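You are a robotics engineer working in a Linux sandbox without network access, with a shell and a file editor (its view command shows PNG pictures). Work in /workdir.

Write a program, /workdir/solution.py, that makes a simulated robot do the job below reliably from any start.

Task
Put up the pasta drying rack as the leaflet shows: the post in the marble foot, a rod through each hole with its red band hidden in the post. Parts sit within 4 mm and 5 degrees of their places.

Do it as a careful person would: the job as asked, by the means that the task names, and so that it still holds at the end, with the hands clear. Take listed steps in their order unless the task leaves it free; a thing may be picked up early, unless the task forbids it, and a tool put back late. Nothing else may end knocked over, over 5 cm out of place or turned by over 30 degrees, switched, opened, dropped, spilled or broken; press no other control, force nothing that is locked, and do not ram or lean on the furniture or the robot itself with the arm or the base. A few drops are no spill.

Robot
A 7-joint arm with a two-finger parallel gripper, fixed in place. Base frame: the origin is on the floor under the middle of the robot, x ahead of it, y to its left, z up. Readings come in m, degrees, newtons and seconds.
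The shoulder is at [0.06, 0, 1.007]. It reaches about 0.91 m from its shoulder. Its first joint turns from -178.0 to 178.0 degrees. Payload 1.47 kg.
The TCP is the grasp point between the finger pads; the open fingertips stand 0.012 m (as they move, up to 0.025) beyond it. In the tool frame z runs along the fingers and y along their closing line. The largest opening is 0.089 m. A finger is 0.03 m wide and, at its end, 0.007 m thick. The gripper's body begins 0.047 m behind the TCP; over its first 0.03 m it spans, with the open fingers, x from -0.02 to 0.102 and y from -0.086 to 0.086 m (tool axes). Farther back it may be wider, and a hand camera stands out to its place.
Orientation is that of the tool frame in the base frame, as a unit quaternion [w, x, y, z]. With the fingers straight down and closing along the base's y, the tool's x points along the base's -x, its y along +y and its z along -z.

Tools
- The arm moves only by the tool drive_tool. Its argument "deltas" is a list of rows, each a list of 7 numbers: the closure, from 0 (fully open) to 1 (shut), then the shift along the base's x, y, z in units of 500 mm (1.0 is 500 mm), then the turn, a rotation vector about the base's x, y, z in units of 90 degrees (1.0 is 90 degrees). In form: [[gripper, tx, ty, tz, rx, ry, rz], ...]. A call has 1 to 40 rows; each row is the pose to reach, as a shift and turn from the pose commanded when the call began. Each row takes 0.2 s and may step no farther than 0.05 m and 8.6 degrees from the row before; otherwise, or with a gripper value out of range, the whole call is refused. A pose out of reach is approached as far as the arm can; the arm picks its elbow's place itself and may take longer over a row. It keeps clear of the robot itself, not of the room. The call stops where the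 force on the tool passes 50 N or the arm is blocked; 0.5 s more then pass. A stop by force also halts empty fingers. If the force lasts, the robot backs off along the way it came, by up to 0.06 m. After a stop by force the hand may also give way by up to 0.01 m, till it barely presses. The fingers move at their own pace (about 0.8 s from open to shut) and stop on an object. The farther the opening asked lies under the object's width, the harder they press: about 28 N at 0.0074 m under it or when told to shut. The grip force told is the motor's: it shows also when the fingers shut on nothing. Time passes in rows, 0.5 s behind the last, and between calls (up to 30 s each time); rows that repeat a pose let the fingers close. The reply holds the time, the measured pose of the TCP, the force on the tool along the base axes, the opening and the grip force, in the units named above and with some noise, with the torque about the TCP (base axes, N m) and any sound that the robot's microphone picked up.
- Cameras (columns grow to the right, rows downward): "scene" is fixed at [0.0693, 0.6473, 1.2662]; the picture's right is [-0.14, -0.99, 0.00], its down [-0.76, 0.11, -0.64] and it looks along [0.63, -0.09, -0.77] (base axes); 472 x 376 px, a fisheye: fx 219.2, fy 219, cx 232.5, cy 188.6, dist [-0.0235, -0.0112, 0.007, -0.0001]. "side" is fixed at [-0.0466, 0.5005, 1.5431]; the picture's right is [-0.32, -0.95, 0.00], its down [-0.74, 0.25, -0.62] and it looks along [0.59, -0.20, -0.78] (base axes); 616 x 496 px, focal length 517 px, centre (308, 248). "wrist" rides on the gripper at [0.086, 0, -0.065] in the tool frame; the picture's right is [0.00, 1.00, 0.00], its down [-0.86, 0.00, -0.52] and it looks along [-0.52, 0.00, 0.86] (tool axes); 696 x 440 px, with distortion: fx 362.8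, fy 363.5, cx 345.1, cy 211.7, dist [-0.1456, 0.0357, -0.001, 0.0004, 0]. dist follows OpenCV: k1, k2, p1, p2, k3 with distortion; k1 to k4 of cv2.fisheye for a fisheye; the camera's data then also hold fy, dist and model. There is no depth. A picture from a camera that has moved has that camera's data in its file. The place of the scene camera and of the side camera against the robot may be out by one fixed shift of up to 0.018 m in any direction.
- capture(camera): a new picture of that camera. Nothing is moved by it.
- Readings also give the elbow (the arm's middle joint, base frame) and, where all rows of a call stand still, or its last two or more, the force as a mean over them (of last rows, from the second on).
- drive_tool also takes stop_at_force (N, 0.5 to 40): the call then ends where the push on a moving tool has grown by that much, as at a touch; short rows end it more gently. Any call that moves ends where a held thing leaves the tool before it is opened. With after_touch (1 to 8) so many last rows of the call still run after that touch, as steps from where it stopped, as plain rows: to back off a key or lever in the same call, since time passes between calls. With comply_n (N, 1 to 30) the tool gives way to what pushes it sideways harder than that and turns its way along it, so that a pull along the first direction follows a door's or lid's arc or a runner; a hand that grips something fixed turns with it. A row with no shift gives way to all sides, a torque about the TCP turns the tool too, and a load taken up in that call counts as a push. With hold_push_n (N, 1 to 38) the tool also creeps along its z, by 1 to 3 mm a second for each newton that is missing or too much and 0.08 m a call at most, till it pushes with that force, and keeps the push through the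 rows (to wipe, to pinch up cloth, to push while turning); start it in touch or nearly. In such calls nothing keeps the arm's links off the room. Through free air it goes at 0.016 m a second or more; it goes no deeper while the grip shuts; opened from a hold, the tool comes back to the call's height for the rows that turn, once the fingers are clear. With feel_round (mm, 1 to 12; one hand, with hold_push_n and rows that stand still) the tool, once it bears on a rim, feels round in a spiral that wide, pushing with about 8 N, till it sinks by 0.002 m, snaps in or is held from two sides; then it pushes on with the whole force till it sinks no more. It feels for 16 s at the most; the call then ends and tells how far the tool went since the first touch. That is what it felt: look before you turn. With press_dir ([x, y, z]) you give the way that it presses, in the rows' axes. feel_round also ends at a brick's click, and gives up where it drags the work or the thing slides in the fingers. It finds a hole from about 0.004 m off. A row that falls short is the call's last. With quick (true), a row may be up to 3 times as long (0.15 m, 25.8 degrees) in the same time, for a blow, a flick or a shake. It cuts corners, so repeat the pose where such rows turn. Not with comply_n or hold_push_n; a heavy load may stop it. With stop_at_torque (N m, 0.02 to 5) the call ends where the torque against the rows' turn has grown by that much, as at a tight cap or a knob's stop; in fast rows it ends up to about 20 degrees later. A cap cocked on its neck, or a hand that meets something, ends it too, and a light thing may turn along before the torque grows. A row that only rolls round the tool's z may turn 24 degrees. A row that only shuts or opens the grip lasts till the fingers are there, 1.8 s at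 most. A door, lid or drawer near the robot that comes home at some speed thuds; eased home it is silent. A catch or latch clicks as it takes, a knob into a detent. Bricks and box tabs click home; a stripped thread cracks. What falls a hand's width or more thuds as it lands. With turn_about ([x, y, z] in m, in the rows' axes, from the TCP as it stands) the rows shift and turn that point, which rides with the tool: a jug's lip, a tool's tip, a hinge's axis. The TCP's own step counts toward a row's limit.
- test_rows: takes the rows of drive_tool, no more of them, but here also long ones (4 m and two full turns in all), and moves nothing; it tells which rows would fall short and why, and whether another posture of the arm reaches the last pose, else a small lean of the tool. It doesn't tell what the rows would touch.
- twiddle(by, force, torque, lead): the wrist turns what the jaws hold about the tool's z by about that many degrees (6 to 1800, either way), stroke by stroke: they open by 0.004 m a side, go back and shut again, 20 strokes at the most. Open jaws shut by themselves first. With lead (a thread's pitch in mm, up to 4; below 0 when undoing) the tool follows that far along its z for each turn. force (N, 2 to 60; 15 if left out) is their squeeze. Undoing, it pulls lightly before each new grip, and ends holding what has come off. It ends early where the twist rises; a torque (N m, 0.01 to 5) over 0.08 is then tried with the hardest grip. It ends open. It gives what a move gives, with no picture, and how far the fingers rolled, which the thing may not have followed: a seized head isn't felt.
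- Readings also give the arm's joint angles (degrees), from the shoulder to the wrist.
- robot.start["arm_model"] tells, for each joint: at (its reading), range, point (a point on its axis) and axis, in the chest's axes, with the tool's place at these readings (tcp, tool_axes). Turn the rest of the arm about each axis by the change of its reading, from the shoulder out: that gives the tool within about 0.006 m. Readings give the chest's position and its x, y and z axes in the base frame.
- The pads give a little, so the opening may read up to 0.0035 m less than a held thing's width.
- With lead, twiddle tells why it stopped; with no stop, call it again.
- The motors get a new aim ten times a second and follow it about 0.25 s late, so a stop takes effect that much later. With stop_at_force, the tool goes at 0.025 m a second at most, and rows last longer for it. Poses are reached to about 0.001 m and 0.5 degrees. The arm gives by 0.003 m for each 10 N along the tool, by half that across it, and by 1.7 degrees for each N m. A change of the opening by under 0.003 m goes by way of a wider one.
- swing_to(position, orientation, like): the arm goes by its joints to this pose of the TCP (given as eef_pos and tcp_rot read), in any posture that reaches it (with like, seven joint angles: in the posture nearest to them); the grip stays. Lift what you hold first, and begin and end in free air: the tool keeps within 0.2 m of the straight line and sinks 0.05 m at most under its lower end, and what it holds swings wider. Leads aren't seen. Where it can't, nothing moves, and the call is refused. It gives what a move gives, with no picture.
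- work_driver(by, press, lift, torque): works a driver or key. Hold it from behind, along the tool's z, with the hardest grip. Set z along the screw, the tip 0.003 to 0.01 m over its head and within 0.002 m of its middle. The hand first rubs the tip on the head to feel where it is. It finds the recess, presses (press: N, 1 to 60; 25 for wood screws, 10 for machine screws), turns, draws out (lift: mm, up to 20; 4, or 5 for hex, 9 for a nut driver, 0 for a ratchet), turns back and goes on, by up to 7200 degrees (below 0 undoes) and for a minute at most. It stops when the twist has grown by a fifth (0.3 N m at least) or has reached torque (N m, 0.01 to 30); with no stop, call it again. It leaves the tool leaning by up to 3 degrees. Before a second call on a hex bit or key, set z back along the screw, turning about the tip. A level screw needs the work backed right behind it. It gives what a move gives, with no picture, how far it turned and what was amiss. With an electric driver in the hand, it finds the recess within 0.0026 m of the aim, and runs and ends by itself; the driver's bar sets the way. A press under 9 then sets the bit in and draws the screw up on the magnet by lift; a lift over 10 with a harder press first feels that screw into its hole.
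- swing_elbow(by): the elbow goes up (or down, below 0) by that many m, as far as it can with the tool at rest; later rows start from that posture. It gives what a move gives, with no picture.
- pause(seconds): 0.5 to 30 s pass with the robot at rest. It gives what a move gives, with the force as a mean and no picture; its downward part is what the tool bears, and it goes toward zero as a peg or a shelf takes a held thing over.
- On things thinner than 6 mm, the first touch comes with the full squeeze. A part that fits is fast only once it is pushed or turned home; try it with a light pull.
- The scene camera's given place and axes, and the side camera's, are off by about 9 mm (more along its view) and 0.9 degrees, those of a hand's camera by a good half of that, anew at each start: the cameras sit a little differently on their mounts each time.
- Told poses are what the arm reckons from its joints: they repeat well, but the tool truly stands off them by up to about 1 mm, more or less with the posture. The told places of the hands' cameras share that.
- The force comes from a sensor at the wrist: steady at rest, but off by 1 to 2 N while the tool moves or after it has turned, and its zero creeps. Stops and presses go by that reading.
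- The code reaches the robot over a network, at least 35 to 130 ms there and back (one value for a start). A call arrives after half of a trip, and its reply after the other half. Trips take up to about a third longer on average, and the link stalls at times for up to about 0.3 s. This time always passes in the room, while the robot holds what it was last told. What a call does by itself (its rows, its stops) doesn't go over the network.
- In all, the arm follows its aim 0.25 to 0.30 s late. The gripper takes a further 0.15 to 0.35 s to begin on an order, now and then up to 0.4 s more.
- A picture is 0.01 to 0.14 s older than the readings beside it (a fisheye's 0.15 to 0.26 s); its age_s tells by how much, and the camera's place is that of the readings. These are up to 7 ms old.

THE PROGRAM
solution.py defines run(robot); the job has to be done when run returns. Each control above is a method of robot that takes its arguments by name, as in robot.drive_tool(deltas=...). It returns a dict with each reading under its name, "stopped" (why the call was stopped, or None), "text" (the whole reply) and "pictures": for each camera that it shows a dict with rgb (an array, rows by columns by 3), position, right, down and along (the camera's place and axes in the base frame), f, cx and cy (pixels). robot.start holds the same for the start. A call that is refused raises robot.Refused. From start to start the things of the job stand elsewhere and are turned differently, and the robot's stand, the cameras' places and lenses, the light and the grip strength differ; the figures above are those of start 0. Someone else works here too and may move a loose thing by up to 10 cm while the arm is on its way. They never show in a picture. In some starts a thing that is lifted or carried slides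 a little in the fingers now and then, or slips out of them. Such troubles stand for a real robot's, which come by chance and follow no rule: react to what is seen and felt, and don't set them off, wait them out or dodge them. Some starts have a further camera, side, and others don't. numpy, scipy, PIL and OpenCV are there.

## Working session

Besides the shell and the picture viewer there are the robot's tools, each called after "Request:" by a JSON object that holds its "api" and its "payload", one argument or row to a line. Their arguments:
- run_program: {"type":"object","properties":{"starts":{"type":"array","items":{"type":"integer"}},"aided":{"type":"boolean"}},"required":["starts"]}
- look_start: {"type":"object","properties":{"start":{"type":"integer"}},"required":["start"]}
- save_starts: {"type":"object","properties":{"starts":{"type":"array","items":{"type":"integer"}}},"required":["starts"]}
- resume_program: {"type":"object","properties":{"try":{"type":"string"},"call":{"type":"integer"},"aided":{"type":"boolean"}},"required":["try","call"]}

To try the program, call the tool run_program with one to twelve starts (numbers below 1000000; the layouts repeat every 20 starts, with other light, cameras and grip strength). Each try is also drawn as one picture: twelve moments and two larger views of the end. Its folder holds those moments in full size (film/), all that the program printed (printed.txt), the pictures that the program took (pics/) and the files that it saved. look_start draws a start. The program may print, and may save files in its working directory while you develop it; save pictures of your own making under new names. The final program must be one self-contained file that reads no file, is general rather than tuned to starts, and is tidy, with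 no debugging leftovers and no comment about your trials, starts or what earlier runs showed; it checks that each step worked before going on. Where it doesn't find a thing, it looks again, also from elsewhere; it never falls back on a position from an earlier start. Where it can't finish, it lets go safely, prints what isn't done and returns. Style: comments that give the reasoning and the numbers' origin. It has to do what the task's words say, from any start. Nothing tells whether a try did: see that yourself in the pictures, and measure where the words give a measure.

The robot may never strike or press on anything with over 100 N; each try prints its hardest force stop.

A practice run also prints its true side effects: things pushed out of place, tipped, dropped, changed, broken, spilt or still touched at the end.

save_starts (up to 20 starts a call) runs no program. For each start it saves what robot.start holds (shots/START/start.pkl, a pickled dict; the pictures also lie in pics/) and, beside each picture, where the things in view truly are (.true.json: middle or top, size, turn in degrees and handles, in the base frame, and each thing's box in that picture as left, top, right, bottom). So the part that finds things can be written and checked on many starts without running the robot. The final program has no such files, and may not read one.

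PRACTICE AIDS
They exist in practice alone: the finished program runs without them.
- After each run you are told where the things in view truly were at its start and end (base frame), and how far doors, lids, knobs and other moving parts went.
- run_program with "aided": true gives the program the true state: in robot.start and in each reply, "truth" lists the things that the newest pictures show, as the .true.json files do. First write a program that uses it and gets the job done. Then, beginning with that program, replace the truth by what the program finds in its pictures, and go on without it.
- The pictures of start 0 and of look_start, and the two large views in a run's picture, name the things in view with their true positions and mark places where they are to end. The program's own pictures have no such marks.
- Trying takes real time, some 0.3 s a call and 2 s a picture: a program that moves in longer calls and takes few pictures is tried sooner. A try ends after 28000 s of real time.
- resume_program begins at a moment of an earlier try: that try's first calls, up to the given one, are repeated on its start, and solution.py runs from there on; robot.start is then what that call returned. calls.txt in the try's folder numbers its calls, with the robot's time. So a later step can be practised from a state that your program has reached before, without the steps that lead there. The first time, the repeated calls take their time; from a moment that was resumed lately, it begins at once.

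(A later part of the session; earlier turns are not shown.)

```bash
cd /workdir; cat dev/p5_job.py; cat dev/p3_find.py
```

```text
# ---------------------------------------------------------------- taking stock
DROOP = 2.0     # degrees that a rod hangs in its hole, by the play, when it sticks out


class Bench:
    """What is known of the things on the table, and the looking that finds it out."""

    def __init__(self, robot):
        self.room = Room()
        self.arm = Arm(robot, self.room)
        self.foot = self.post = self.seat = None
        self.loose = []         # rods that lie about
        self.placed = {}        # rods in the post, by hole
        self.calibrated = False

    @property
    def standing(self):
        return self.post is not None and self.post.shape is SHAFT

    @property
    def rack(self):
        return [self.post, *self.placed.values()] if self.standing else []

    def update_room(self):
        parts = [self.foot, self.post, *self.loose, *self.placed.values()]
        self.room.parts = [part for part in parts if part and part is not self.arm.load]

    def hole(self, k, side=0):
        """The pose of a rod that is home in hole k; side (0 or 180) turns it round."""
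        return self.post.pose * lying(HOLE_Z[k] * Z, HOLE_TURN[k] + side)

    def offset(self, k):
        """How far the rod in hole k is from home, along the hole."""
        return self.hole(k).inv()(self.placed[k].pose.p)[2]

    def look_at(self, target, distance, tilt, headings=(-25, 25)):
        """A view that has the target over the fingers, or beside their load. headings
        count from the target's bearing; straight along it the last joint is at its end.
        They come in pairs, the best first. More tilt brings the hand nearer to the robot,
        where the reach calls for it."""
        arm = self.arm
        sight = turn(Y * -24) @ turn(X * (25 if arm.load else 0)) @ Z
        options = {}
        for (rank, heading), more in product(enumerate(headings), (0, 15, 30)):
            R = hand_axes(arm.bearing(target) + heading, tilt + more)
            vantage = Pose(target - R @ (distance * sight + arm.mount.pose.p), R)
            if self.room.along([vantage], arm.balls())[0] > 0.025:
                options[heading, more] = (more / 30 + rank // 2 / 2, [vantage])
        if not arm.travel(options):
            raise OutOfReach("no clear way to a place to look from")
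        return arm.look()

    def scan(self, spots):
        """Views from high above of those spots that the arm can look at."""
        for spot in spots:
            with suppress(OutOfReach):
                yield self.look_at(spot, 0.55, -8)

    def peer(self, target, azimuths):
        """Slanting views of the target, heading for those azimuths that the arm can."""
        for azimuth in azimuths:
            with suppress(OutOfReach):
                headings = np.add([-10, 10, -35, 35], azimuth - self.arm.bearing(target))
                yield self.look_at(target, 0.4, 5, headings)

    def locate_foot(self):
        """Look for the foot where it was, then all round the robot's front."""
        under = self.arm.chain.shoulder * [1, 1, 0] + FOOT_TOP * Z
        spots = [under + reach * level(bearing)
                 for reach in (0.45, 0.6) for bearing in (15, -30, 60, -75, 105)]
        for view in self.scan([self.foot.pose.p, *spots] if self.foot else spots):
            foot = find_foot(view)
            if foot and (foot.shape is FOOT or self.standing):
                if self.calibrated:
                    level_foot(foot)
                    fit([view], [foot], 6, self.rack)
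                return foot
        raise Setback("the marble foot is not to be seen")

    def move_rack(self, pose):
        """Believe the post to stand at this pose, and its rods to have gone with it."""
        for rod in self.placed.values():
            rod.pose = pose.nudged(self.post.pose.offset(rod.pose))
        self.post.pose = pose

    def follow_rack(self):
        """The rack has gone where its foot is; its holes and rods tell how it is turned."""
        centre = self.foot.pose.p
        self.move_rack(Pose(centre, self.seat.R))
        views = self.circle_rack()
        clear = [view.clear() for view in views]

        def mark(angle):
            about = Pose(centre, turn(Z * angle)) * Pose(-centre)
            rack = [Part(part.shape, about * part.pose) for part in self.rack]
            return sum(nearness(views, clear, part, rack) for part in rack)

        self.seat = self.post.pose * Pose(R=turn(Z * max(range(-60, 61, 2), key=mark)))
        self.measure_rack(views, HOLES)

    def view_rack(self, azimuth, turns):
        """A slanting view of the rack, heading for this azimuth plus one of the turns."""
        middle = self.post.pose(0.15 * Z)
        return self.look_at(middle, 0.32, 20, np.add(turns, azimuth - self.arm.bearing(middle)))

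    def circle_rack(self):
        """Two views across each other, so that no rod is seen end on in both."""
        first = self.view_rack(self.arm.bearing(self.post.pose.p), (-45, 45, -25, 25))
        return [first, self.view_rack(azimuth_of(first.camera.R[:, 2]), (-90, 90, -60, 60))]

    def measure_post(self, views):
        """Fit the standing post. One view tells little of its distance, so every fit starts
        from its seat: the pose at which two views last saw it."""
        self.move_rack(self.seat)
        post = Part(SHAFT, self.seat, (1, 1, 0.7, 0.2, 0.2, 0.7))
        fit(views, [post], 10, [rod for rod in (self.arm.load, *self.placed.values()) if rod])
        trace("post", post.prior.inv() * post.pose, post.pose.p * 1000, post.seen, post.share)  #DEV
        if post.share < 0.6:
            raise Setback("the post doesn't stand where it should")
        self.move_rack(post.pose)
        if len(views) > 1:
            self.seat = post.pose

    def measure_rack(self, views, holes):
        """Fit the standing post, and see if and where a rod sits in each of these holes."""
        self.measure_post(views)
        for k in holes:
            home = self.hole(k)
            rod = self.placed.pop(k, None) or Part(ROD, home)
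            guesses = [home * Pose(R=turn(Y * -DROOP * np.clip(e / 0.03, -1, 1))) * Pose(e * Z)
                       for e in np.arange(-0.14, 0.141, 0.005)]
            refit(views, rod, guesses, (1, 0.5, 5, 1, 0.5, 0.01), self.rack)
            if rod.share > 0.5: trace("   sits", k, home.inv()(rod.pose.p) * 1000, np.degrees(rod.pose.R[2, 2]), rod.seen, rod.share)  #DEV
            if rod.seen > 30 and rod.share > 0.65:
                # Its axis has to pass through the hole's middle.
                rod.pose = rod.pose * Pose(rod.pose.inv()(home.p) * [1, 1, 0])
                self.placed[k] = rod
        trace_fit(views, self.rack)  #DEV
        self.update_room()

    def confirm_rod(self, rod, view):
        """One view tells little of how high a fallen rod lies, so it gets a look from each
        of its sides. Says whether these agree."""
        views = [view, *self.peer(rod.pose.p, azimuth_of(rod.pose.R[:, 2]) + np.array([-90, 90]))]
        refit(views, rod, lookalikes(view, rod), (10, 10, 10, 5, 5, 0.01), self.rack)
        trace("confirm", rod.pose.p * 1000, rod.pose.R[:, 2], len(views), rod.seen, rod.share)  #DEV
        return rod.share > 0.6

    def find_loose(self):
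        """Look round the foot till all that isn't yet built in is found; gives the views."""
        centre, outward = self.foot.pose.p, self.arm.bearing(self.foot.pose.p)
        spots = [(0, 0), (-0.08, -0.28), (-0.08, 0.28), (-0.2, 0), (0.05, -0.4), (0.05, 0.4),
                 (-0.25, -0.4), (-0.25, 0.4)]
        post, rods, views = self.post if self.standing else None, [], []
        for view in chain(self.scan(centre + turn(Z * outward) @ [*spot, 0] for spot in spots),
                          self.peer(centre, outward + np.array([60, 140, -140, -60]))):
            views.append(view)
            post = post or find_post(view)
            known = [*rods, *self.placed.values()]
            for rod in find_rods(view, self.rack):
                rod = twin(rod, self.loose, 0.01) or rod
                # Rods lie 0.045 m apart on their rests; half of that tells them apart.
                if not twin(rod, known, 0.022):
                    sure = rod in self.loose or not self.standing or self.confirm_rod(rod, view)
                    if sure and not twin(rod, known + rods, 0.01):
                        rods.append(rod)
            if post and len(rods) + len(self.placed) >= len(HOLES):
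                break
        self.post, self.loose, self.room.floor = post, rods, TABLE_Z
        self.room.leaflet = find_leaflet(views, self.foot, outward) or self.room.leaflet
        self.update_room()
        trace("survey", self.foot.pose, self.room.leaflet, len(self.loose), self.post and self.post.pose(0.117 * Z))  #DEV
        return views

    def calibrate(self, views):
        """The camera sits some 5 mm off its told place and the joints 0.2 degrees off
        their readings, but the holes leave under a millimetre. Both errors follow from
        asking that the foot and the rods lie at one place, seen from all sides."""
        level_foot(self.foot)
        for rod in self.loose:
            rod.expect(lying([*rod.pose.p[:2], REST_Z], azimuth_of(rod.pose.R[:, 2])),
                       (0.3, 20, 20, 5, 0.05, 0.01))
        parts = [self.foot, *self.loose]
        for count in range(1, len(views) + 1):
            fit(views[:count], parts, 10, calibrate=True)
        way_round = np.sign(self.arm.joints[6])     # so that the last joint unwinds
        for heading, tilt, distance in ((30, 15, 0.3), (90, 28, 0.28), (170, -22, 0.32),
                                        (-95, 28, 0.28), (-40, -20, 0.22)):
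            with suppress(OutOfReach):
                views.append(self.look_at(self.foot.pose.p, distance, tilt, [way_round * heading]))
                fit(views, parts, 14, calibrate=True)
        trace("mount", self.arm.mount.prior.inv() * self.arm.mount.pose, np.degrees(self.arm.zeros.off).round(2), self.foot.pose, [round(p.share, 2) for p in parts])  #DEV
        if self.foot.share < 0.88:
            raise Setback("the views of the foot don't agree")
        self.calibrated = True

    def find_rack(self):
        if self.standing:
            with suppress(Setback):     # most likely it is where it was
                self.measure_rack(self.circle_rack(), HOLES)
                return
        self.foot = self.locate_foot()
        if self.standing and self.foot.shape is FOOT:       # the socket is empty after all
            self.post, self.placed = None, {}
        self.update_room()
        if self.standing:
            self.follow_rack()

    def take_stock(self):
        self.find_rack()
        if not self.arm.load:
            views = self.find_loose()
            if not self.calibrated:
                self.calibrate(views)


def twin(rod, rods, within):
    """That one of the rods which lies at this rod's place, if any."""
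    return next((other for other in rods
                 if np.linalg.norm(rod.pose.p - other.pose.p) < within), None)


def level_foot(foot):
    """Expect the foot flat on the table."""
    foot.expect(Pose([*foot.pose.p[:2], FOOT_TOP], foot.pose.R), (20, 20, 0.3, 0.01, 0.01, 5))


# ---------------------------------------------------------------- finding
class Plan:
    """A view redrawn from above, as if all in it lay at one height."""

    def __init__(self, view, height, cell):
        camera = view.camera
        ahead = camera.R[:, 2] / -camera.R[2, 2]
        span = np.arange(-0.6, 0.6, cell)
        self.view, self.cell = view, cell
        self.points = (camera.p + (camera.p[2] - height) * ahead
                       + span[:, None, None] * X + span[None, :, None] * Y)
        pixels = view.project(self.points)
        self.valid = sample(view.clear(), pixels) > 0.99
        red, green, wood = np.moveaxis(sample(view.channels, pixels), -1, 0)
        # The least yellow third of a picture is grey (table, walls, marble), so its
        # tint is the camera's cast.
        grey = self.valid & (wood <= np.percentile(wood[self.valid], 35))
        self.bright, self.red, self.wood = (
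            np.where(self.valid, c - np.median(c[grey]), 0) for c in (green, red - green, wood))

    def beside(self, image, by):
        """The image as it reads at a shift (m) from each cell."""
        return np.roll(image, -np.int32(np.round(by[:2] / self.cell)), (0, 1))

    def read(self, image, points):
        return sample(image, ((points - self.points[0, 0]) / self.cell)[..., 1::-1])

    def hides(self, eye, points):
        """Which points at the plan's height have wood in front of them."""
        return self.read(ndimage.maximum_filter(self.wood, 3), points[None])[0] > 0.55

    def best(self, score):
        return self.points[np.unravel_index(np.argmax(score), score.shape)]


def grid(along, a, across, b):
    """The 2-D array of shifts a[i] * along + b[j] * across."""
    return np.reshape(a, (-1, 1, 1)) * along + np.reshape(b, (1, -1, 1)) * across


def find_foot(view):
    """The foot is the grey disc that is brighter than what lies round it. Its shape is
    FOOT where the empty socket shows, else RIM."""
    plan = Plan(view, FOOT_TOP, 0.003)
    grey = np.float32(plan.wood < 0.45)
    # Where wood is in the way, a wider blur fills in from round about.
    light, weight = (cv2.GaussianBlur(c, (0, 0), 1.5) + 0.05 * cv2.GaussianBlur(c, (0, 0), 5)
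                     for c in (grey * plan.bright, grey))
    pale = light / (weight + 1e-3)
    steps = [plan.beside(pale, 0.074 * n) - plan.beside(pale, 0.104 * n)
             for n in spokes(np.arange(0, 360, 15))]
    score = np.sort(steps, 0)[3:12].mean(0)
    for _ in range(3):
        centre = plan.best(score)
        # Rods may hide the far rim. The light decides which edge of the near side shows.
        rims = [Part(FOOT._replace(outline=partial(rim_outline, near=near)), Pose(centre),
                     (20, 20, 6, 0.01, 0.01, 0.01)) for near in (None, -BEVEL, FOOT.low)]
        fit([view], rims, 12, [plan])
        rim = max(rims, key=lambda rim: 2 * rim.agree - rim.seen)
        if rim.share > 0.7 and abs(rim.pose.p[2] - FOOT_TOP) < 0.025:
            return find_socket(view, rim) or Part(RIM, rim.pose)
        score[np.linalg.norm(plan.points - centre, axis=-1) < 0.05] = -1
    return None


def find_socket(view, rim):
    """The foot, turned so that its socket covers the darkest patch in its middle."""
    inside = grid(X, np.linspace(-1, 1, 9) * MOUTH[0], Y, np.linspace(-1, 1, 17) * MOUTH[1])
    turned = [rim.pose * Pose(R=turn(Z * a)) for a in range(0, 180, 3)]
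    darkest = min(turned, key=lambda pose: sample(view.rgb, view.project(pose(inside))).sum())
    foot = Part(FOOT, darkest, (5, 5, 5, 0.01, 0.01, 10))
    fit([view], [foot], 4)
    return foot if foot.seen > 50 and foot.share > 0.8 else None


def find_leaflet(views, foot, outward):
    """The frame at the middle of the leaflet's lower edge, x toward its back. That edge is
    a step from dark to bright beyond the foot, as long as the leaflet is wide."""
    ranges, sides = np.arange(0.09, 0.33, 0.003), np.linspace(-1, 1, 121) * LEAFLET[1]
    found = [(0.03, None)]
    for view in views:
        plan = Plan(view, TABLE_Z, 0.003)
        paper = np.where(plan.valid & (plan.wood < 0.55), plan.bright, np.nan)
        for heading in outward + np.arange(-60, 61, 2):
            lines = foot.pose.p + grid(level(heading), ranges, level(heading + 90), sides)
            # Bare table counts against a place; what is hidden counts neither way.
            rise = np.nan_to_num(np.gradient(plan.read(paper, lines), axis=0) - 0.1)
            score = ndimage.uniform_filter1d(rise, 61, axis=1, mode="constant")
            x, y, _ = lines[np.unravel_index(score.argmax(), score.shape)]
            found.append((score.max(), Pose([x, y, TABLE_Z], turn(Z * heading))))
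    return max(found, key=lambda f: f[0])[1]


def lookalikes(view, rod):
    """Poses, higher or aslant, in which the rod shows along the same line of the view.
    Left out are those in the table, and those seen nearly end on, which fit anything."""
    eye = view.camera.p
    sight = unit(rod.pose.p - eye)
    across = unit(np.cross(sight, rod.pose.R[:, 2]))
    poses = [Pose(eye + sight * (z - eye[2]) / sight[2], turn(across * slant) @ rod.pose.R)
             for z in np.arange(TABLE_Z + ROD_R, FOOT_TOP + POST_LEN, 0.012)
             for slant in range(-56, 57, 7)]
    return [pose for pose in poses if abs(pose.R[:, 2] @ sight) < 0.85
            and pose.p[2] - ROD_HALF * abs(pose.R[2, 2]) > TABLE_Z - 0.01]


def find_rods(view, rack):
    """Loose rods: a red patch with a strip of wood running through it. The strip has to be
    yellower or brighter than both its sides, as the floor is of wood too. They lie level
    till there is a rack; from then on one may have fallen on anything."""
    plan = Plan(view, REST_Z, 0.002)
    count, _, stats, centres = cv2.connectedComponentsWithStats(np.uint8(plan.red > 0.65))
    colours = np.dstack([plan.wood, plan.bright])
    along, across = (spokes(np.arange(180) + angle)[:, None] for angle in (0, 90))
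    rods = []
    for n in range(1, count):
        if not 25 < stats[n, cv2.CC_STAT_AREA] < 400:     # a band on a rest covers 96 cells
            continue
        centre = plan.points[0, 0] + plan.cell * np.r_[centres[n][::-1], 0]
        lines = centre + along * np.linspace(-0.125, 0.125, 80)[:, None]
        strip, *sides = (plan.read(colours, lines + by * across) for by in (0, -0.014, 0.014))
        cover = np.clip((strip - np.maximum(*sides)).max(2), 0, 0.3) * (strip[..., 0] > 0.45)
        heading = ndimage.gaussian_filter1d(cover.mean(1), 1.5, mode="wrap").argmax()
        rod = Part(ROD, lying(centre, heading))
        guesses = lookalikes(view, rod) if rack else []
        refit([view], rod, guesses, (6, 10, 10, 5, 2, 0.01), rack)
        if rod.seen > 40 and rod.share > 0.65:
            rods.append(rod)
    return rods


def find_post(view):
    """The lying post: on the table or, had it fallen, across the rods or the foot."""
    heights = TABLE_Z + POST_R + np.array([0, 0.015, 0.03])
    return next(filter(None, (find_post_at(view, height) for height in heights)), None)


def find_post_at(view, height):
    """A wooden strip of the post's width and length, with little wood on both sides.
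    The dark holes then tell which end is its top, and how it is rolled."""
    plan = Plan(view, height, 0.003)
    # What is out of sight may be wood or not.
    wood = np.float32(np.where(plan.valid, (plan.wood > 0.55) & (plan.red < 0.45), 0.5))
    span = plan.cell * np.arange(-50, 51)
    found = []
    for heading in range(0, 180, 2):
        along, across = (np.abs(grid(X, span, Y, span) @ level(heading + a)) for a in (0, 90))
        strip = (along < 0.141) & (across < 0.016)
        verge = (along < 0.150) & (across < 0.028) & ((across > 0.020) | (along > 0.143))
        score = cv2.filter2D(wood, -1, strip / strip.sum() - 0.5 * verge / verge.sum())
        found.append((score.max(), heading, plan.best(score)))
    score, heading, centre = max(found, key=lambda f: f[0])
    if score < 0.65:
        return None
    rim = POST_R * spokes(HOLE_TURN[MARK_HOLES])
    guesses = []
    for way in (heading, heading + 180):
        for shift in np.arange(-0.012, 0.013, 0.003) - (POST_LEN - TENON_LEN) / 2:
            for roll in range(-90, 90, 6):
                pose = lying(centre, way) * Pose(shift * Z, turn(Z * roll))
                facing = rim @ unit(pose.inv()(view.camera.p) * [1, 1, 0]) / POST_R
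                marks = (rim * np.sign(facing)[:, None])[:, None] + np.multiply.outer(
                    np.column_stack([HOLE_Z[MARK_HOLES], [0.08] * 7]), Z)
                hole, plain = sample(view.channels[..., RED], view.project(pose(marks))).T
                guesses.append((np.clip(plain - hole, 0, 1) @ facing ** 2, pose))
    posts = [Part(POST, pose, (4, 10, 10, 5, 2, 10))
             for _, pose in sorted(guesses, key=lambda g: -g[0])[:8]]
    fit([view], posts, 6)
    post = max(posts, key=lambda p: p.share)
    # The holes form a helix, so a fit that is a hole or two off still agrees to 3/4.
    return post if post.seen > 80 and post.share > 0.8 else None
```

```bash
cd /workdir; cat dev/p4_arm.py; cat dev/p1_geom.py
```

```text
# ---------------------------------------------------------------- the arm
class Setback(Exception):
    """A step didn't work out; the job takes stock and tries again."""


class OutOfReach(Setback):
    """The arm found no way to a pose, and hasn't met anything."""


class Chain:
    """The arm's kinematics, for many postures (rows of joint angles) at once."""

    def __init__(self, start):
        model = start["arm_model"]
        chest = Pose(start["chest position"], np.transpose(start["chest axes"]))
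        self.at = np.array(model["at"])
        self.low, self.high = np.transpose(model["range"])
        self.points, self.axes = chest(model["point"]), unit(model["axis"] @ chest.R.T)
        self.tool = chest * Pose(
            model["tcp"], Rotation.from_matrix(np.transpose(model["tool_axes"])).as_matrix())
        self.shoulder = self.points[0]

    def place(self, q):
        """The tool's positions and axes, and each joint's point and axis."""
        R, p = np.tile(np.eye(3), (len(q), 1, 1)), np.zeros((len(q), 3))
        points, axes = np.empty((2, len(q), 7, 3))
        for j, (point, axis) in enumerate(zip(self.points, self.axes)):
            points[:, j], axes[:, j] = p + R @ point, R @ axis
            R = R @ turn(np.outer(q[:, j] - self.at[j], axis))
            p = points[:, j] - R @ point
        return p + R @ self.tool.p, R @ self.tool.R, points, axes

    @staticmethod
    def slopes(p, points, axes):
        """How the tool shifts and turns with each joint; a radian counts as 0.3 m."""
        return np.concatenate([np.cross(axes, p[:, None] - points), 0.3 * axes], 2)

    def solve(self, pose, q, rounds):
        """Postures near q that reach the pose (damped least squares), and which do."""
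        for _ in range(rounds):
            p, R, points, axes = self.place(q)
            spin = Rotation.from_matrix(pose.R @ R.transpose(0, 2, 1)).as_rotvec()
            miss = np.hstack([pose.p - p, 0.3 * spin])
            J = self.slopes(p, points, axes)
            step = J @ np.linalg.solve(J.transpose(0, 2, 1) @ J + 1e-4 * np.eye(6),
                                       miss[..., None])
            step = np.degrees(step[..., 0])
            step /= np.maximum(1, np.abs(step).max(1, keepdims=True) / 25)
            q = np.clip(q + step, self.low, self.high)
        return q, np.linalg.norm(miss, axis=1) < 1e-3


class Stance(namedtuple("Stance", "told points axes zeros")):
    """The arm at one moment: the tool's pose as told, and each joint's point and axis.
    zeros.off is how far the joints truly stand from their readings (rad)."""

    def twists(self, frame):
        """How a frame on the tool shifts and turns, in its own axes, with each joint."""
        axes = self.axes @ frame.R
        return np.hstack([np.cross(frame.inv()(self.points), axes), axes])

    @property
    def error(self):
        """Takes a told pose of the tool to the true one."""
        return Pose().nudged(self.zeros.off @ self.twists(Pose()))

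    @property
    def tool(self):
        return self.error * self.told


def hand_balls(gap):
    """Balls (x, y, z, radius; tool frame) that fill the hand: measured on pictures of it."""
    y, z = gap / 2, tip_depth(gap)
    half = [(x, y + 0.0035, z - dz, 0.0045) for x in (-0.011, 0, 0.011) for dz in (0.0045, 0.013)]
    half += [(x, y + 0.006, z - 0.026, 0.008) for x in (-0.009, 0.009)]
    half += [(0, y + 0.010, z - 0.046, 0.016), (0, y + 0.030, z - 0.066, 0.020),
             (0, 0.028, -0.068, 0.028), (0, 0.018, -0.105, 0.037), (0, 0.012, -0.140, 0.042)]
    middle = [(0, 0, -0.068, 0.026), (-0.042, 0, -0.102, 0.026), (0.091, 0, -0.079, 0.023),
              (0.060, 0, -0.105, 0.015), (0, 0, -0.185, 0.052), (0, 0, -0.245, 0.058)]
    return np.vstack([half, np.multiply(half, [1, -1, 1, 1]), middle])


def load_balls(shape, held):
    """Balls along a rod or the post in the fingers."""
    _, low, high, radius = shape
    axis = held(np.outer(np.linspace(low + radius / 2, high - radius / 2, 26), Z))
    return np.column_stack([axis, [radius] * len(axis)])


def laden_balls(shape, held):
    return np.vstack([hand_balls(2 * shape.radius), load_balls(shape, held)])


def about_pads(angle):
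    """A turn round the fingers' closing line, in the tool frame."""
    return Pose(PADS, turn(Y * angle)) * Pose(-PADS)


def longer_end(held):
    """The end of a held rod that is farther from the pads, in the tool frame."""
    return held(-np.sign(held.inv()(PADS)[2]) * ROD_HALF * Z)


def sagging_balls(held, askew):
    """Balls that fill the space into which a rod swings if the grip slackens: its longer
    end sinks round the pads, mostly by under 45 degrees. One that is askew may hang
    straight down, and have slid by 0.03 m."""
    end = longer_end(held)
    most, shares = (90, (0.4, 0.6, 0.8, 1, 1.2)) if askew else (45, (0.5, 0.75, 1))
    return np.array([[*about_pads(-np.sign(end[0]) * angle)(PADS + share * (end - PADS)), ROD_R]
                     for angle in range(15, most + 1, 15) for share in shares])


class Room:
    """What the arm has to keep off: the table, the parts and the leaflet."""

    def __init__(self, parts=(), leaflet=None):
        self.parts, self.leaflet = parts, leaflet
        self.floor = TABLE_Z + 0.22     # till the table has been seen, keep well over it

    def gaps(self, points):
        """How far the points are from each thing, which makes the first axis."""
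        gaps = [points[..., 2] - self.floor] + [part.distance(points) for part in self.parts]
        if self.leaflet:
            # Its face leans back by 28 degrees. Behind its depth there may be a wall.
            depth, width, height = LEAFLET
            back, aside, up = np.moveaxis(self.leaflet.inv()(points), -1, 0)
            beside = np.minimum(np.abs(aside) - width / 2 - 0.02, depth - back)
            gaps.append(np.max([0.47 * up - 0.88 * back, up - height, beside], 0))
        return np.array(gaps)

    def without(self, part):
        return Room([other for other in self.parts if other is not part], self.leaflet)

    def along(self, poses, balls):
        """The room round the balls, the table aside, at each step of a way through poses."""
        centres = np.array([pose(balls[:, :3]) for pose in way_through(poses, 0.005, 2)])
        centres[..., 2] = np.maximum(centres[..., 2], TABLE_Z)
        return (self.gaps(centres)[1:] - balls[:, 3]).min((0, 2), initial=1)

    def for_hand(self, poses, gap):
        """How near the hand comes to any of the things on such a way."""
        return self.along(poses, hand_balls(gap)).min()


class Arm:
    """The robot: its readings, straight moves, checked swings and pictures."""

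    def __init__(self, robot, room):
        self.robot, self.room = robot, room
        self.chain = Chain(robot.start)
        self.dice = np.random.default_rng(0)
        self.whim = 0                   # how far chance sways the choice among options
        self.load = self.held = None    # the part in the fingers, and its pose in the tool
        self.askew = False              # whether it has left that pose for an unknown one
        # The first joint's zero only turns the whole room, the last one's the mount.
        self.zeros = Unknown(np.radians([0.01, 0.2, 0.2, 0.2, 0.2, 0.2, 0.01]))
        self.read(robot.start)
        self.order = self.stance.told   # the pose last commanded
        self.opening = FULL_GAP         # and the opening
        told = robot.start["pictures"]["wrist"]
        axes = np.column_stack([told[k] for k in ("right", "down", "along")])
        camera = Pose(told["position"], Rotation.from_matrix(axes).as_matrix())
        self.mount = Part(None, self.pose.inv() * camera, (5, 5, 8, 0.8, 0.8, 0.8))

    @property
    def pose(self):
        return self.stance.tool

    @property
    def aim(self):
        return self.stance.error * self.order

    @property
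    def closure(self):
        return float(np.clip(1 - self.opening / FULL_GAP, 0, 1))

    def read(self, reply):
        """Take in a reply; says whether the call was stopped."""
        w, x, y, z = reply["tcp_rot"]
        told = Pose(reply["eef_pos"], Rotation.from_quat([x, y, z, w]).as_matrix())
        self.joints, self.gap = np.array(reply["joint angles"]), reply["finger_gap"]
        _, _, points, axes = self.chain.place(self.joints[None])
        self.stance = Stance(told, points[0], axes[0], self.zeros)
        self.force = np.array(reply.get("mean force", reply["wrist_force"]))  #DEV
        self.moment = np.array(reply["moment"])  #DEV
        if reply["stopped"]:
            self.order = told
        if self.load:
            self.load.pose = self.pose * self.held
            if self.gap < self.load.shape.radius:
                self.load = None
                raise Setback("the part has left the fingers")
        return bool(reply["stopped"])

    def bearing(self, point):
        return azimuth_of(point - self.chain.shoulder)

    def rest(self):
        self.read(self.robot.pause(seconds=0.5))

    def look(self):
        self.rest()     # the arm settles for half a second, and a picture is a little old
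        picture = self.robot.capture(camera="wrist")["pictures"]["wrist"]
        gap = max(self.gap, 2 * self.load.shape.radius if self.load else 0)
        return View(picture, self.stance, gap, self.mount)

    def grip(self, gap):
        if gap != self.opening:
            self.opening = gap
            self.read(self.robot.drive_tool(deltas=[[self.closure, 0, 0, 0, 0, 0, 0]] * 2))

    def slide(self, *poses, limit=None, step=0.02):
        """Go straight through the poses; says whether the tool got there without the
        push on it growing by limit (N)."""
        way = way_through([self.order, *(self.stance.error.inv() * p for p in poses)], step, 5)
        guard = {"stop_at_force": limit} if limit else {}
        for first in range(1, len(way), 40):
            rows = [[self.closure, *((pose.p - self.order.p) / 0.5).tolist(),
                     *(turn_between(self.order.R, pose.R) / 90).tolist()]
                    for pose in way[first:first + 40]]
            self.order = way[first + len(rows) - 1]
            if self.read(self.robot.drive_tool(deltas=rows, **guard)):
                return False
        return True

    def move(self, *poses, **how):
        """A straight move on which nothing is to be met."""
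        if not self.slide(*poses, **how) or np.linalg.norm(self.pose.p - self.aim.p) > 0.006:
            raise Setback("a move fell short")

    def balls(self):
        """The hand as it is now, with its load."""
        return laden_balls(self.load.shape, self.held) if self.load else hand_balls(self.gap)

    def link_room(self, q, balls):
        """For each posture, the room round the arm's links: to things, and to the hand."""
        p, R, points, axes = self.chain.place(q)
        hand, radii = p[:, None] + balls[:, :3] @ R.transpose(0, 2, 1), balls[:, 3]
        elbow, wrist = points[:, 3:4], points[:, 5:6]
        forearm = wrist - np.array([0, 0.09, 0.18, 0.27])[:, None] * axes[:, 4:5]
        links = np.concatenate([forearm, elbow], 1)
        # The links are about 0.065 m in radius, as is the column under the shoulder.
        top = self.chain.shoulder
        own = np.minimum(to_segment(hand, top - Z, top), to_segment(hand, top, elbow))
        own = np.minimum(own, to_segment(hand, forearm[:, 2:3], elbow))
        own = np.minimum((own - radii).min(1), to_segment(wrist[:, 0], top - Z, top) - 0.08)
        return np.minimum(self.room.gaps(links).min((0, 2)), own) - 0.065

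    def clearances(self, q, wary):
        """A column for each posture: the room round the links, then between the hand and
        each thing. wary adds the same for a rod that sags."""
        p, R, _, _ = self.chain.place(q)
        rows = [self.link_room(q, self.balls())]
        for balls in [self.balls()] + ([sagging_balls(self.held, self.askew)] if wary else []):
            centres = p[:, None] + balls[:, :3] @ R.transpose(0, 2, 1)
            rows.append((self.room.gaps(centres) - balls[:, 3]).min(2))
        return np.vstack(rows)

    def postures(self, poses, balls):
        """Postures at the first pose from which the tool can go straight on through the
        others, as (strain, joint angles), the easiest first."""
        chain = self.chain
        seeds = self.dice.uniform([-70, -40, -80, 60, -170, -60, -170],
                                  [70, 60, 80, 150, 170, 120, 170], (250, 7))
        seeds[:, 0] += self.bearing(poses[0].p)
        seeds[:150, 4] /= 3
        q, reached = chain.solve(poses[0], np.vstack([seeds, self.joints]), 30)
        q = first = q[reached]
        if not len(q):
            return []
        strain = np.zeros(len(q))
        for pose in way_through(poses, 0.04, 10):
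            q, reached = chain.solve(pose, q, 6)
            spare = np.minimum(q - chain.low, chain.high - q)
            room = self.link_room(q, balls)
            p, _, points, axes = chain.place(q)
            agility = np.linalg.svd(chain.slopes(p, points, axes), compute_uv=False)[:, -1]
            # Wanted: joints 25 degrees off their ends, 0.05 m round the links, and no
            # singular posture near, as swings from there are refused. Further, an elbow
            # that isn't swung out and a wrist that isn't turned over.
            wants = np.column_stack([spare / 25, room / 0.05, agility / 0.05])
            here = (3 * np.sum(np.maximum(1 - wants, 0) ** 2, 1) + axes[:, 3, 2] ** 2
                    + (q[:, 4] / 120) ** 2 + 2 * (q[:, 5] < 0))
            fine = reached & (room > 0.01) & (spare.min(1) > 4)
            strain = np.maximum(strain, np.where(fine, here, np.inf))
        strain += np.abs(first - self.joints).max(1) / 600
        return [(strain[n], first[n]) for n in np.argsort(strain) if strain[n] < np.inf]

    def least_cost(self, options, balls):
        """Cost plus strain of the best of travel()'s options; infinite if none will do."""
        return min((cost + strain for cost, poses in options.values()
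                    for strain, _ in self.postures(poses, balls)), default=np.inf)

    def swings_clear(self, starts, ends, roomy):
        """Which of these swings by the joints pass only postures that are roomy(). Where
        the tool strays or sinks more than swing_to allows, the robot would choose a way of
        its own, so those are out too."""
        q = np.linspace(starts, ends, 40, axis=1).reshape(-1, 7)
        p = self.chain.place(q)[0].reshape(-1, 40, 3)
        strays = to_segment(p, p[:, :1], p[:, -1:] + 1e-6).max(1) > 0.18
        sinks = p[:, :, 2].min(1) < np.minimum(p[:, 0, 2], p[:, -1, 2]) - 0.04
        return roomy(q).reshape(-1, 40).all(1) & ~strays & ~sinks

    def stopovers(self, goal, count=120):
        """Postures by which a detour may go: each joint some way to the goal, and the tool
        over the direct swing. It stays within 0.07 m of that, as the walls are unknown."""
        chain, dice = self.chain, self.dice
        share = np.clip(dice.uniform(-0.5, 1.5, (count, 1)), 0, 1)
        p = chain.place(self.joints + share * (goal - self.joints))[0]
        p += np.c_[dice.uniform(-0.07, 0.07, (count, 2)), 0.35 * dice.random(count) ** 2]
        shares = np.clip(share + dice.normal(0, 0.25, (count, 7)), 0, 1)
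        q = self.joints + shares * (goal - self.joints) + dice.normal(0, 8, (count, 7))
        q, _ = chain.solve(Pose(p, chain.place(q)[1]), q, 10)
        return np.clip(q, chain.low + 8, chain.high - 8)

    def route(self, goal, margin, wary):
        """Postures to swing through, ending with the goal, that leave this margin (less
        near a tight end); None if no such way is found."""
        ends = np.array([self.joints, goal])
        at_ends = self.clearances(ends, wary)[:, None]

        def roomy(q):
            away = np.abs(q[:, None] - ends).max(2)
            need = np.minimum((at_ends - 0.004 + 0.0004 * away).min(2), margin)
            return np.all(self.clearances(q, wary) > need, 0)

        def length(stops):
            return np.linalg.norm(np.diff([self.joints, *stops, goal], axis=0), axis=1).sum()

        if self.swings_clear(ends[:1], ends[1:], roomy)[0]:
            return [goal]
        stops = self.stopovers(goal)
        out, on = (self.swings_clear(stops, end, roomy) for end in ends)
        if np.any(out & on):
            return [min(stops[out & on], key=lambda stop: length([stop])), goal]
        pairs = np.array(sorted(product(stops[out], stops[on]), key=length)[:200])
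        if len(pairs):
            pairs = pairs[self.swings_clear(pairs[:, 0], pairs[:, 1], roomy)]
        return [*pairs[0], goal] if len(pairs) else None

    def best_route(self, goal):
        """The route that leaves the most room."""
        demands = [(0.035, False), (0.018, False)]
        if self.load and self.load.shape is ROD:
            demands = [(0.03, True), (0.018, True), *([] if self.askew else demands)]
        for demand in demands:
            way = self.route(goal, *demand)
            if way:
                if self.load and self.load.shape is ROD: trace("route", demand)  #DEV
                return way
        return None

    def swing(self, goal):
        """The robot leaves the direct swing if that tips a load by over 20 degrees on the
        way. In pieces of 70 degrees it doesn't."""
        pieces = int(np.linalg.norm(goal - self.joints) / 70) + 1 if self.load else 1
        way = np.linspace(self.joints, goal, pieces + 1)[1:]
        for q, p, R, points, axes in zip(way, *self.chain.place(way)):
            order = Stance(None, points, axes, self.zeros).error.inv() * Pose(p, R)
            x, y, z, w = Rotation.from_matrix(order.R).as_quat().tolist()
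            reply = self.robot.swing_to(position=order.p.tolist(), orientation=[w, x, y, z],
                                        like=q.tolist())
            self.order = order
            if self.read(reply):
                raise Setback("a swing was stopped")

    def travel(self, options):
        """options: for each name, a cost and the poses that are to follow one another.
        Swing to the first pose of the best and return its name; None if there is no way."""
        ranked, tried = [], []
        for name, (cost, poses) in options.items():
            cost += self.whim * self.dice.random()
            ranked += [(cost + strain, name, q) for strain, q in self.postures(poses, self.balls())]
        for strain, name, goal in sorted(ranked, key=lambda entry: entry[0]):
            if len(tried) == 8:
                break
            if any(np.abs(goal - other).max() < 25 for other in tried):
                continue
            tried.append(goal)
            way = self.best_route(goal)
            trace("travel", name, round(strain, 2), np.int32(goal), way and len(way))  #DEV
            if way is None:
                continue
            try:
                for q in way:
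                    self.swing(q)
                return name
            except self.robot.Refused:
                continue
        return None


from collections import namedtuple
from contextlib import suppress
from functools import partial
from itertools import chain, product, starmap

import cv2
import numpy as np
from scipy import ndimage
from scipy.spatial.transform import Rotation

# ---------------------------------------------------------------- the kit
# Measures of the furniture and the parts, in m and degrees.
TABLE_Z = 0.740
FOOT_R, FOOT_TOP = 0.085, TABLE_Z + 0.032
MOUTH = (0.0082, 0.0152)        # half sides of the socket
TENON = (0.008, 0.015)          # half sides of the post's tenon
TENON_LEN = 0.024
POST_R, POST_LEN = 0.018, 0.258  # the round part, from the tenon's shoulder up
HOLE_MOUTH = (0.0069, 0.0077)   # half width and half height of a hole's bevelled mouth
HOLES = range(8)
HOLE_Z = 0.105 + 0.019 * np.array(HOLES)
HOLE_TURN = 22.5 * np.array(HOLES) - 90
ROD_R, ROD_HALF, BAND_HALF = 0.006, 0.130, 0.016
BEVEL = 0.002                   # on the rods' ends, the post's top and the foot's rim
REST_Z = TABLE_Z + 0.018        # axis of a rod on its rest
LEAFLET = (0.193, 0.420, 0.265)  # depth, width and height, as it stands

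X, Y, Z = np.eye(3)

FULL_GAP = 0.089                # the gripper's largest opening
PADS = 0.018 * Z                # where the fingers hold a part's axis, in the tool frame


# ---------------------------------------------------------------- geometry
def unit(v):
    return v / np.maximum(np.linalg.norm(v, axis=-1, keepdims=True), 1e-12)


def turn(degrees):
    """Rotation matrix of a rotation vector in degrees."""
    return Rotation.from_rotvec(degrees, degrees=True).as_matrix()


def turn_between(a, b):
    """Rotation vector (degrees, outer axes) that takes the axes a to b."""
    return Rotation.from_matrix(b @ a.T).as_rotvec(degrees=True)


def level(azimuth):
    return turn(Z * azimuth)[:, 0]


def azimuth_of(v):
    return float(np.degrees(np.arctan2(v[1], v[0])))


def wrap(degrees, period=360):
    return (degrees + period / 2) % period - period / 2


class Pose:
    """A frame: origin p and axes R (as columns). a * b chains, a(x) maps points."""

    def __init__(self, p=(0, 0, 0), R=np.eye(3)):
        self.p, self.R = np.array(p, float), np.array(R, float)

    def __mul__(self, other):
        return Pose(self(other.p), self.R @ other.R)

    def __call__(self, points):
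        return np.asarray(points) @ self.R.T + self.p

    def inv(self):
        return Pose(-self.p @ self.R, self.R.T)

    def shifted(self, by):
        return Pose(self.p + by, self.R)

    def nudged(self, step):
        """Moved in its own axes by three shifts (m) and three turns (rad)."""
        return self * Pose(step[:3], turn(np.degrees(step[3:])))

    def offset(self, other):
        """The step by which nudged() reaches the other pose."""
        d = self.inv() * other
        return np.r_[d.p, Rotation.from_matrix(d.R).as_rotvec()]


def lying(point, azimuth):
    """Frame of a lying rod or post: z along it, x up."""
    along = level(azimuth)
    return Pose(point, np.column_stack([Z, np.cross(along, Z), along]))


def hand_axes(heading, tilt):
    """Fingers down, then leaning by tilt toward the heading; the camera is behind."""
    return turn(Z * heading) @ turn(Y * (180 - tilt))


def way_through(poses, length, angle):
    """The straight way through the poses, in steps of at most that length and angle."""
    way = list(poses[:1])
    for a, b in zip(poses, poses[1:]):
        shift, spin = b.p - a.p, turn_between(a.R, b.R)
        count = int(max(np.linalg.norm(shift) / length, np.linalg.norm(spin) / angle)) + 1
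        way += [Pose(a.p + f * shift, turn(f * spin) @ a.R)
                for f in np.linspace(0, 1, count + 1)[1:]]
    return way


def to_segment(points, a, b):
    """Distances of points from the segment a-b."""
    d = b - a
    share = np.sum((points - a) * d, -1, keepdims=True) / np.sum(d * d, -1, keepdims=True)
    return np.linalg.norm(points - a - np.clip(share, 0, 1) * d, axis=-1)
```

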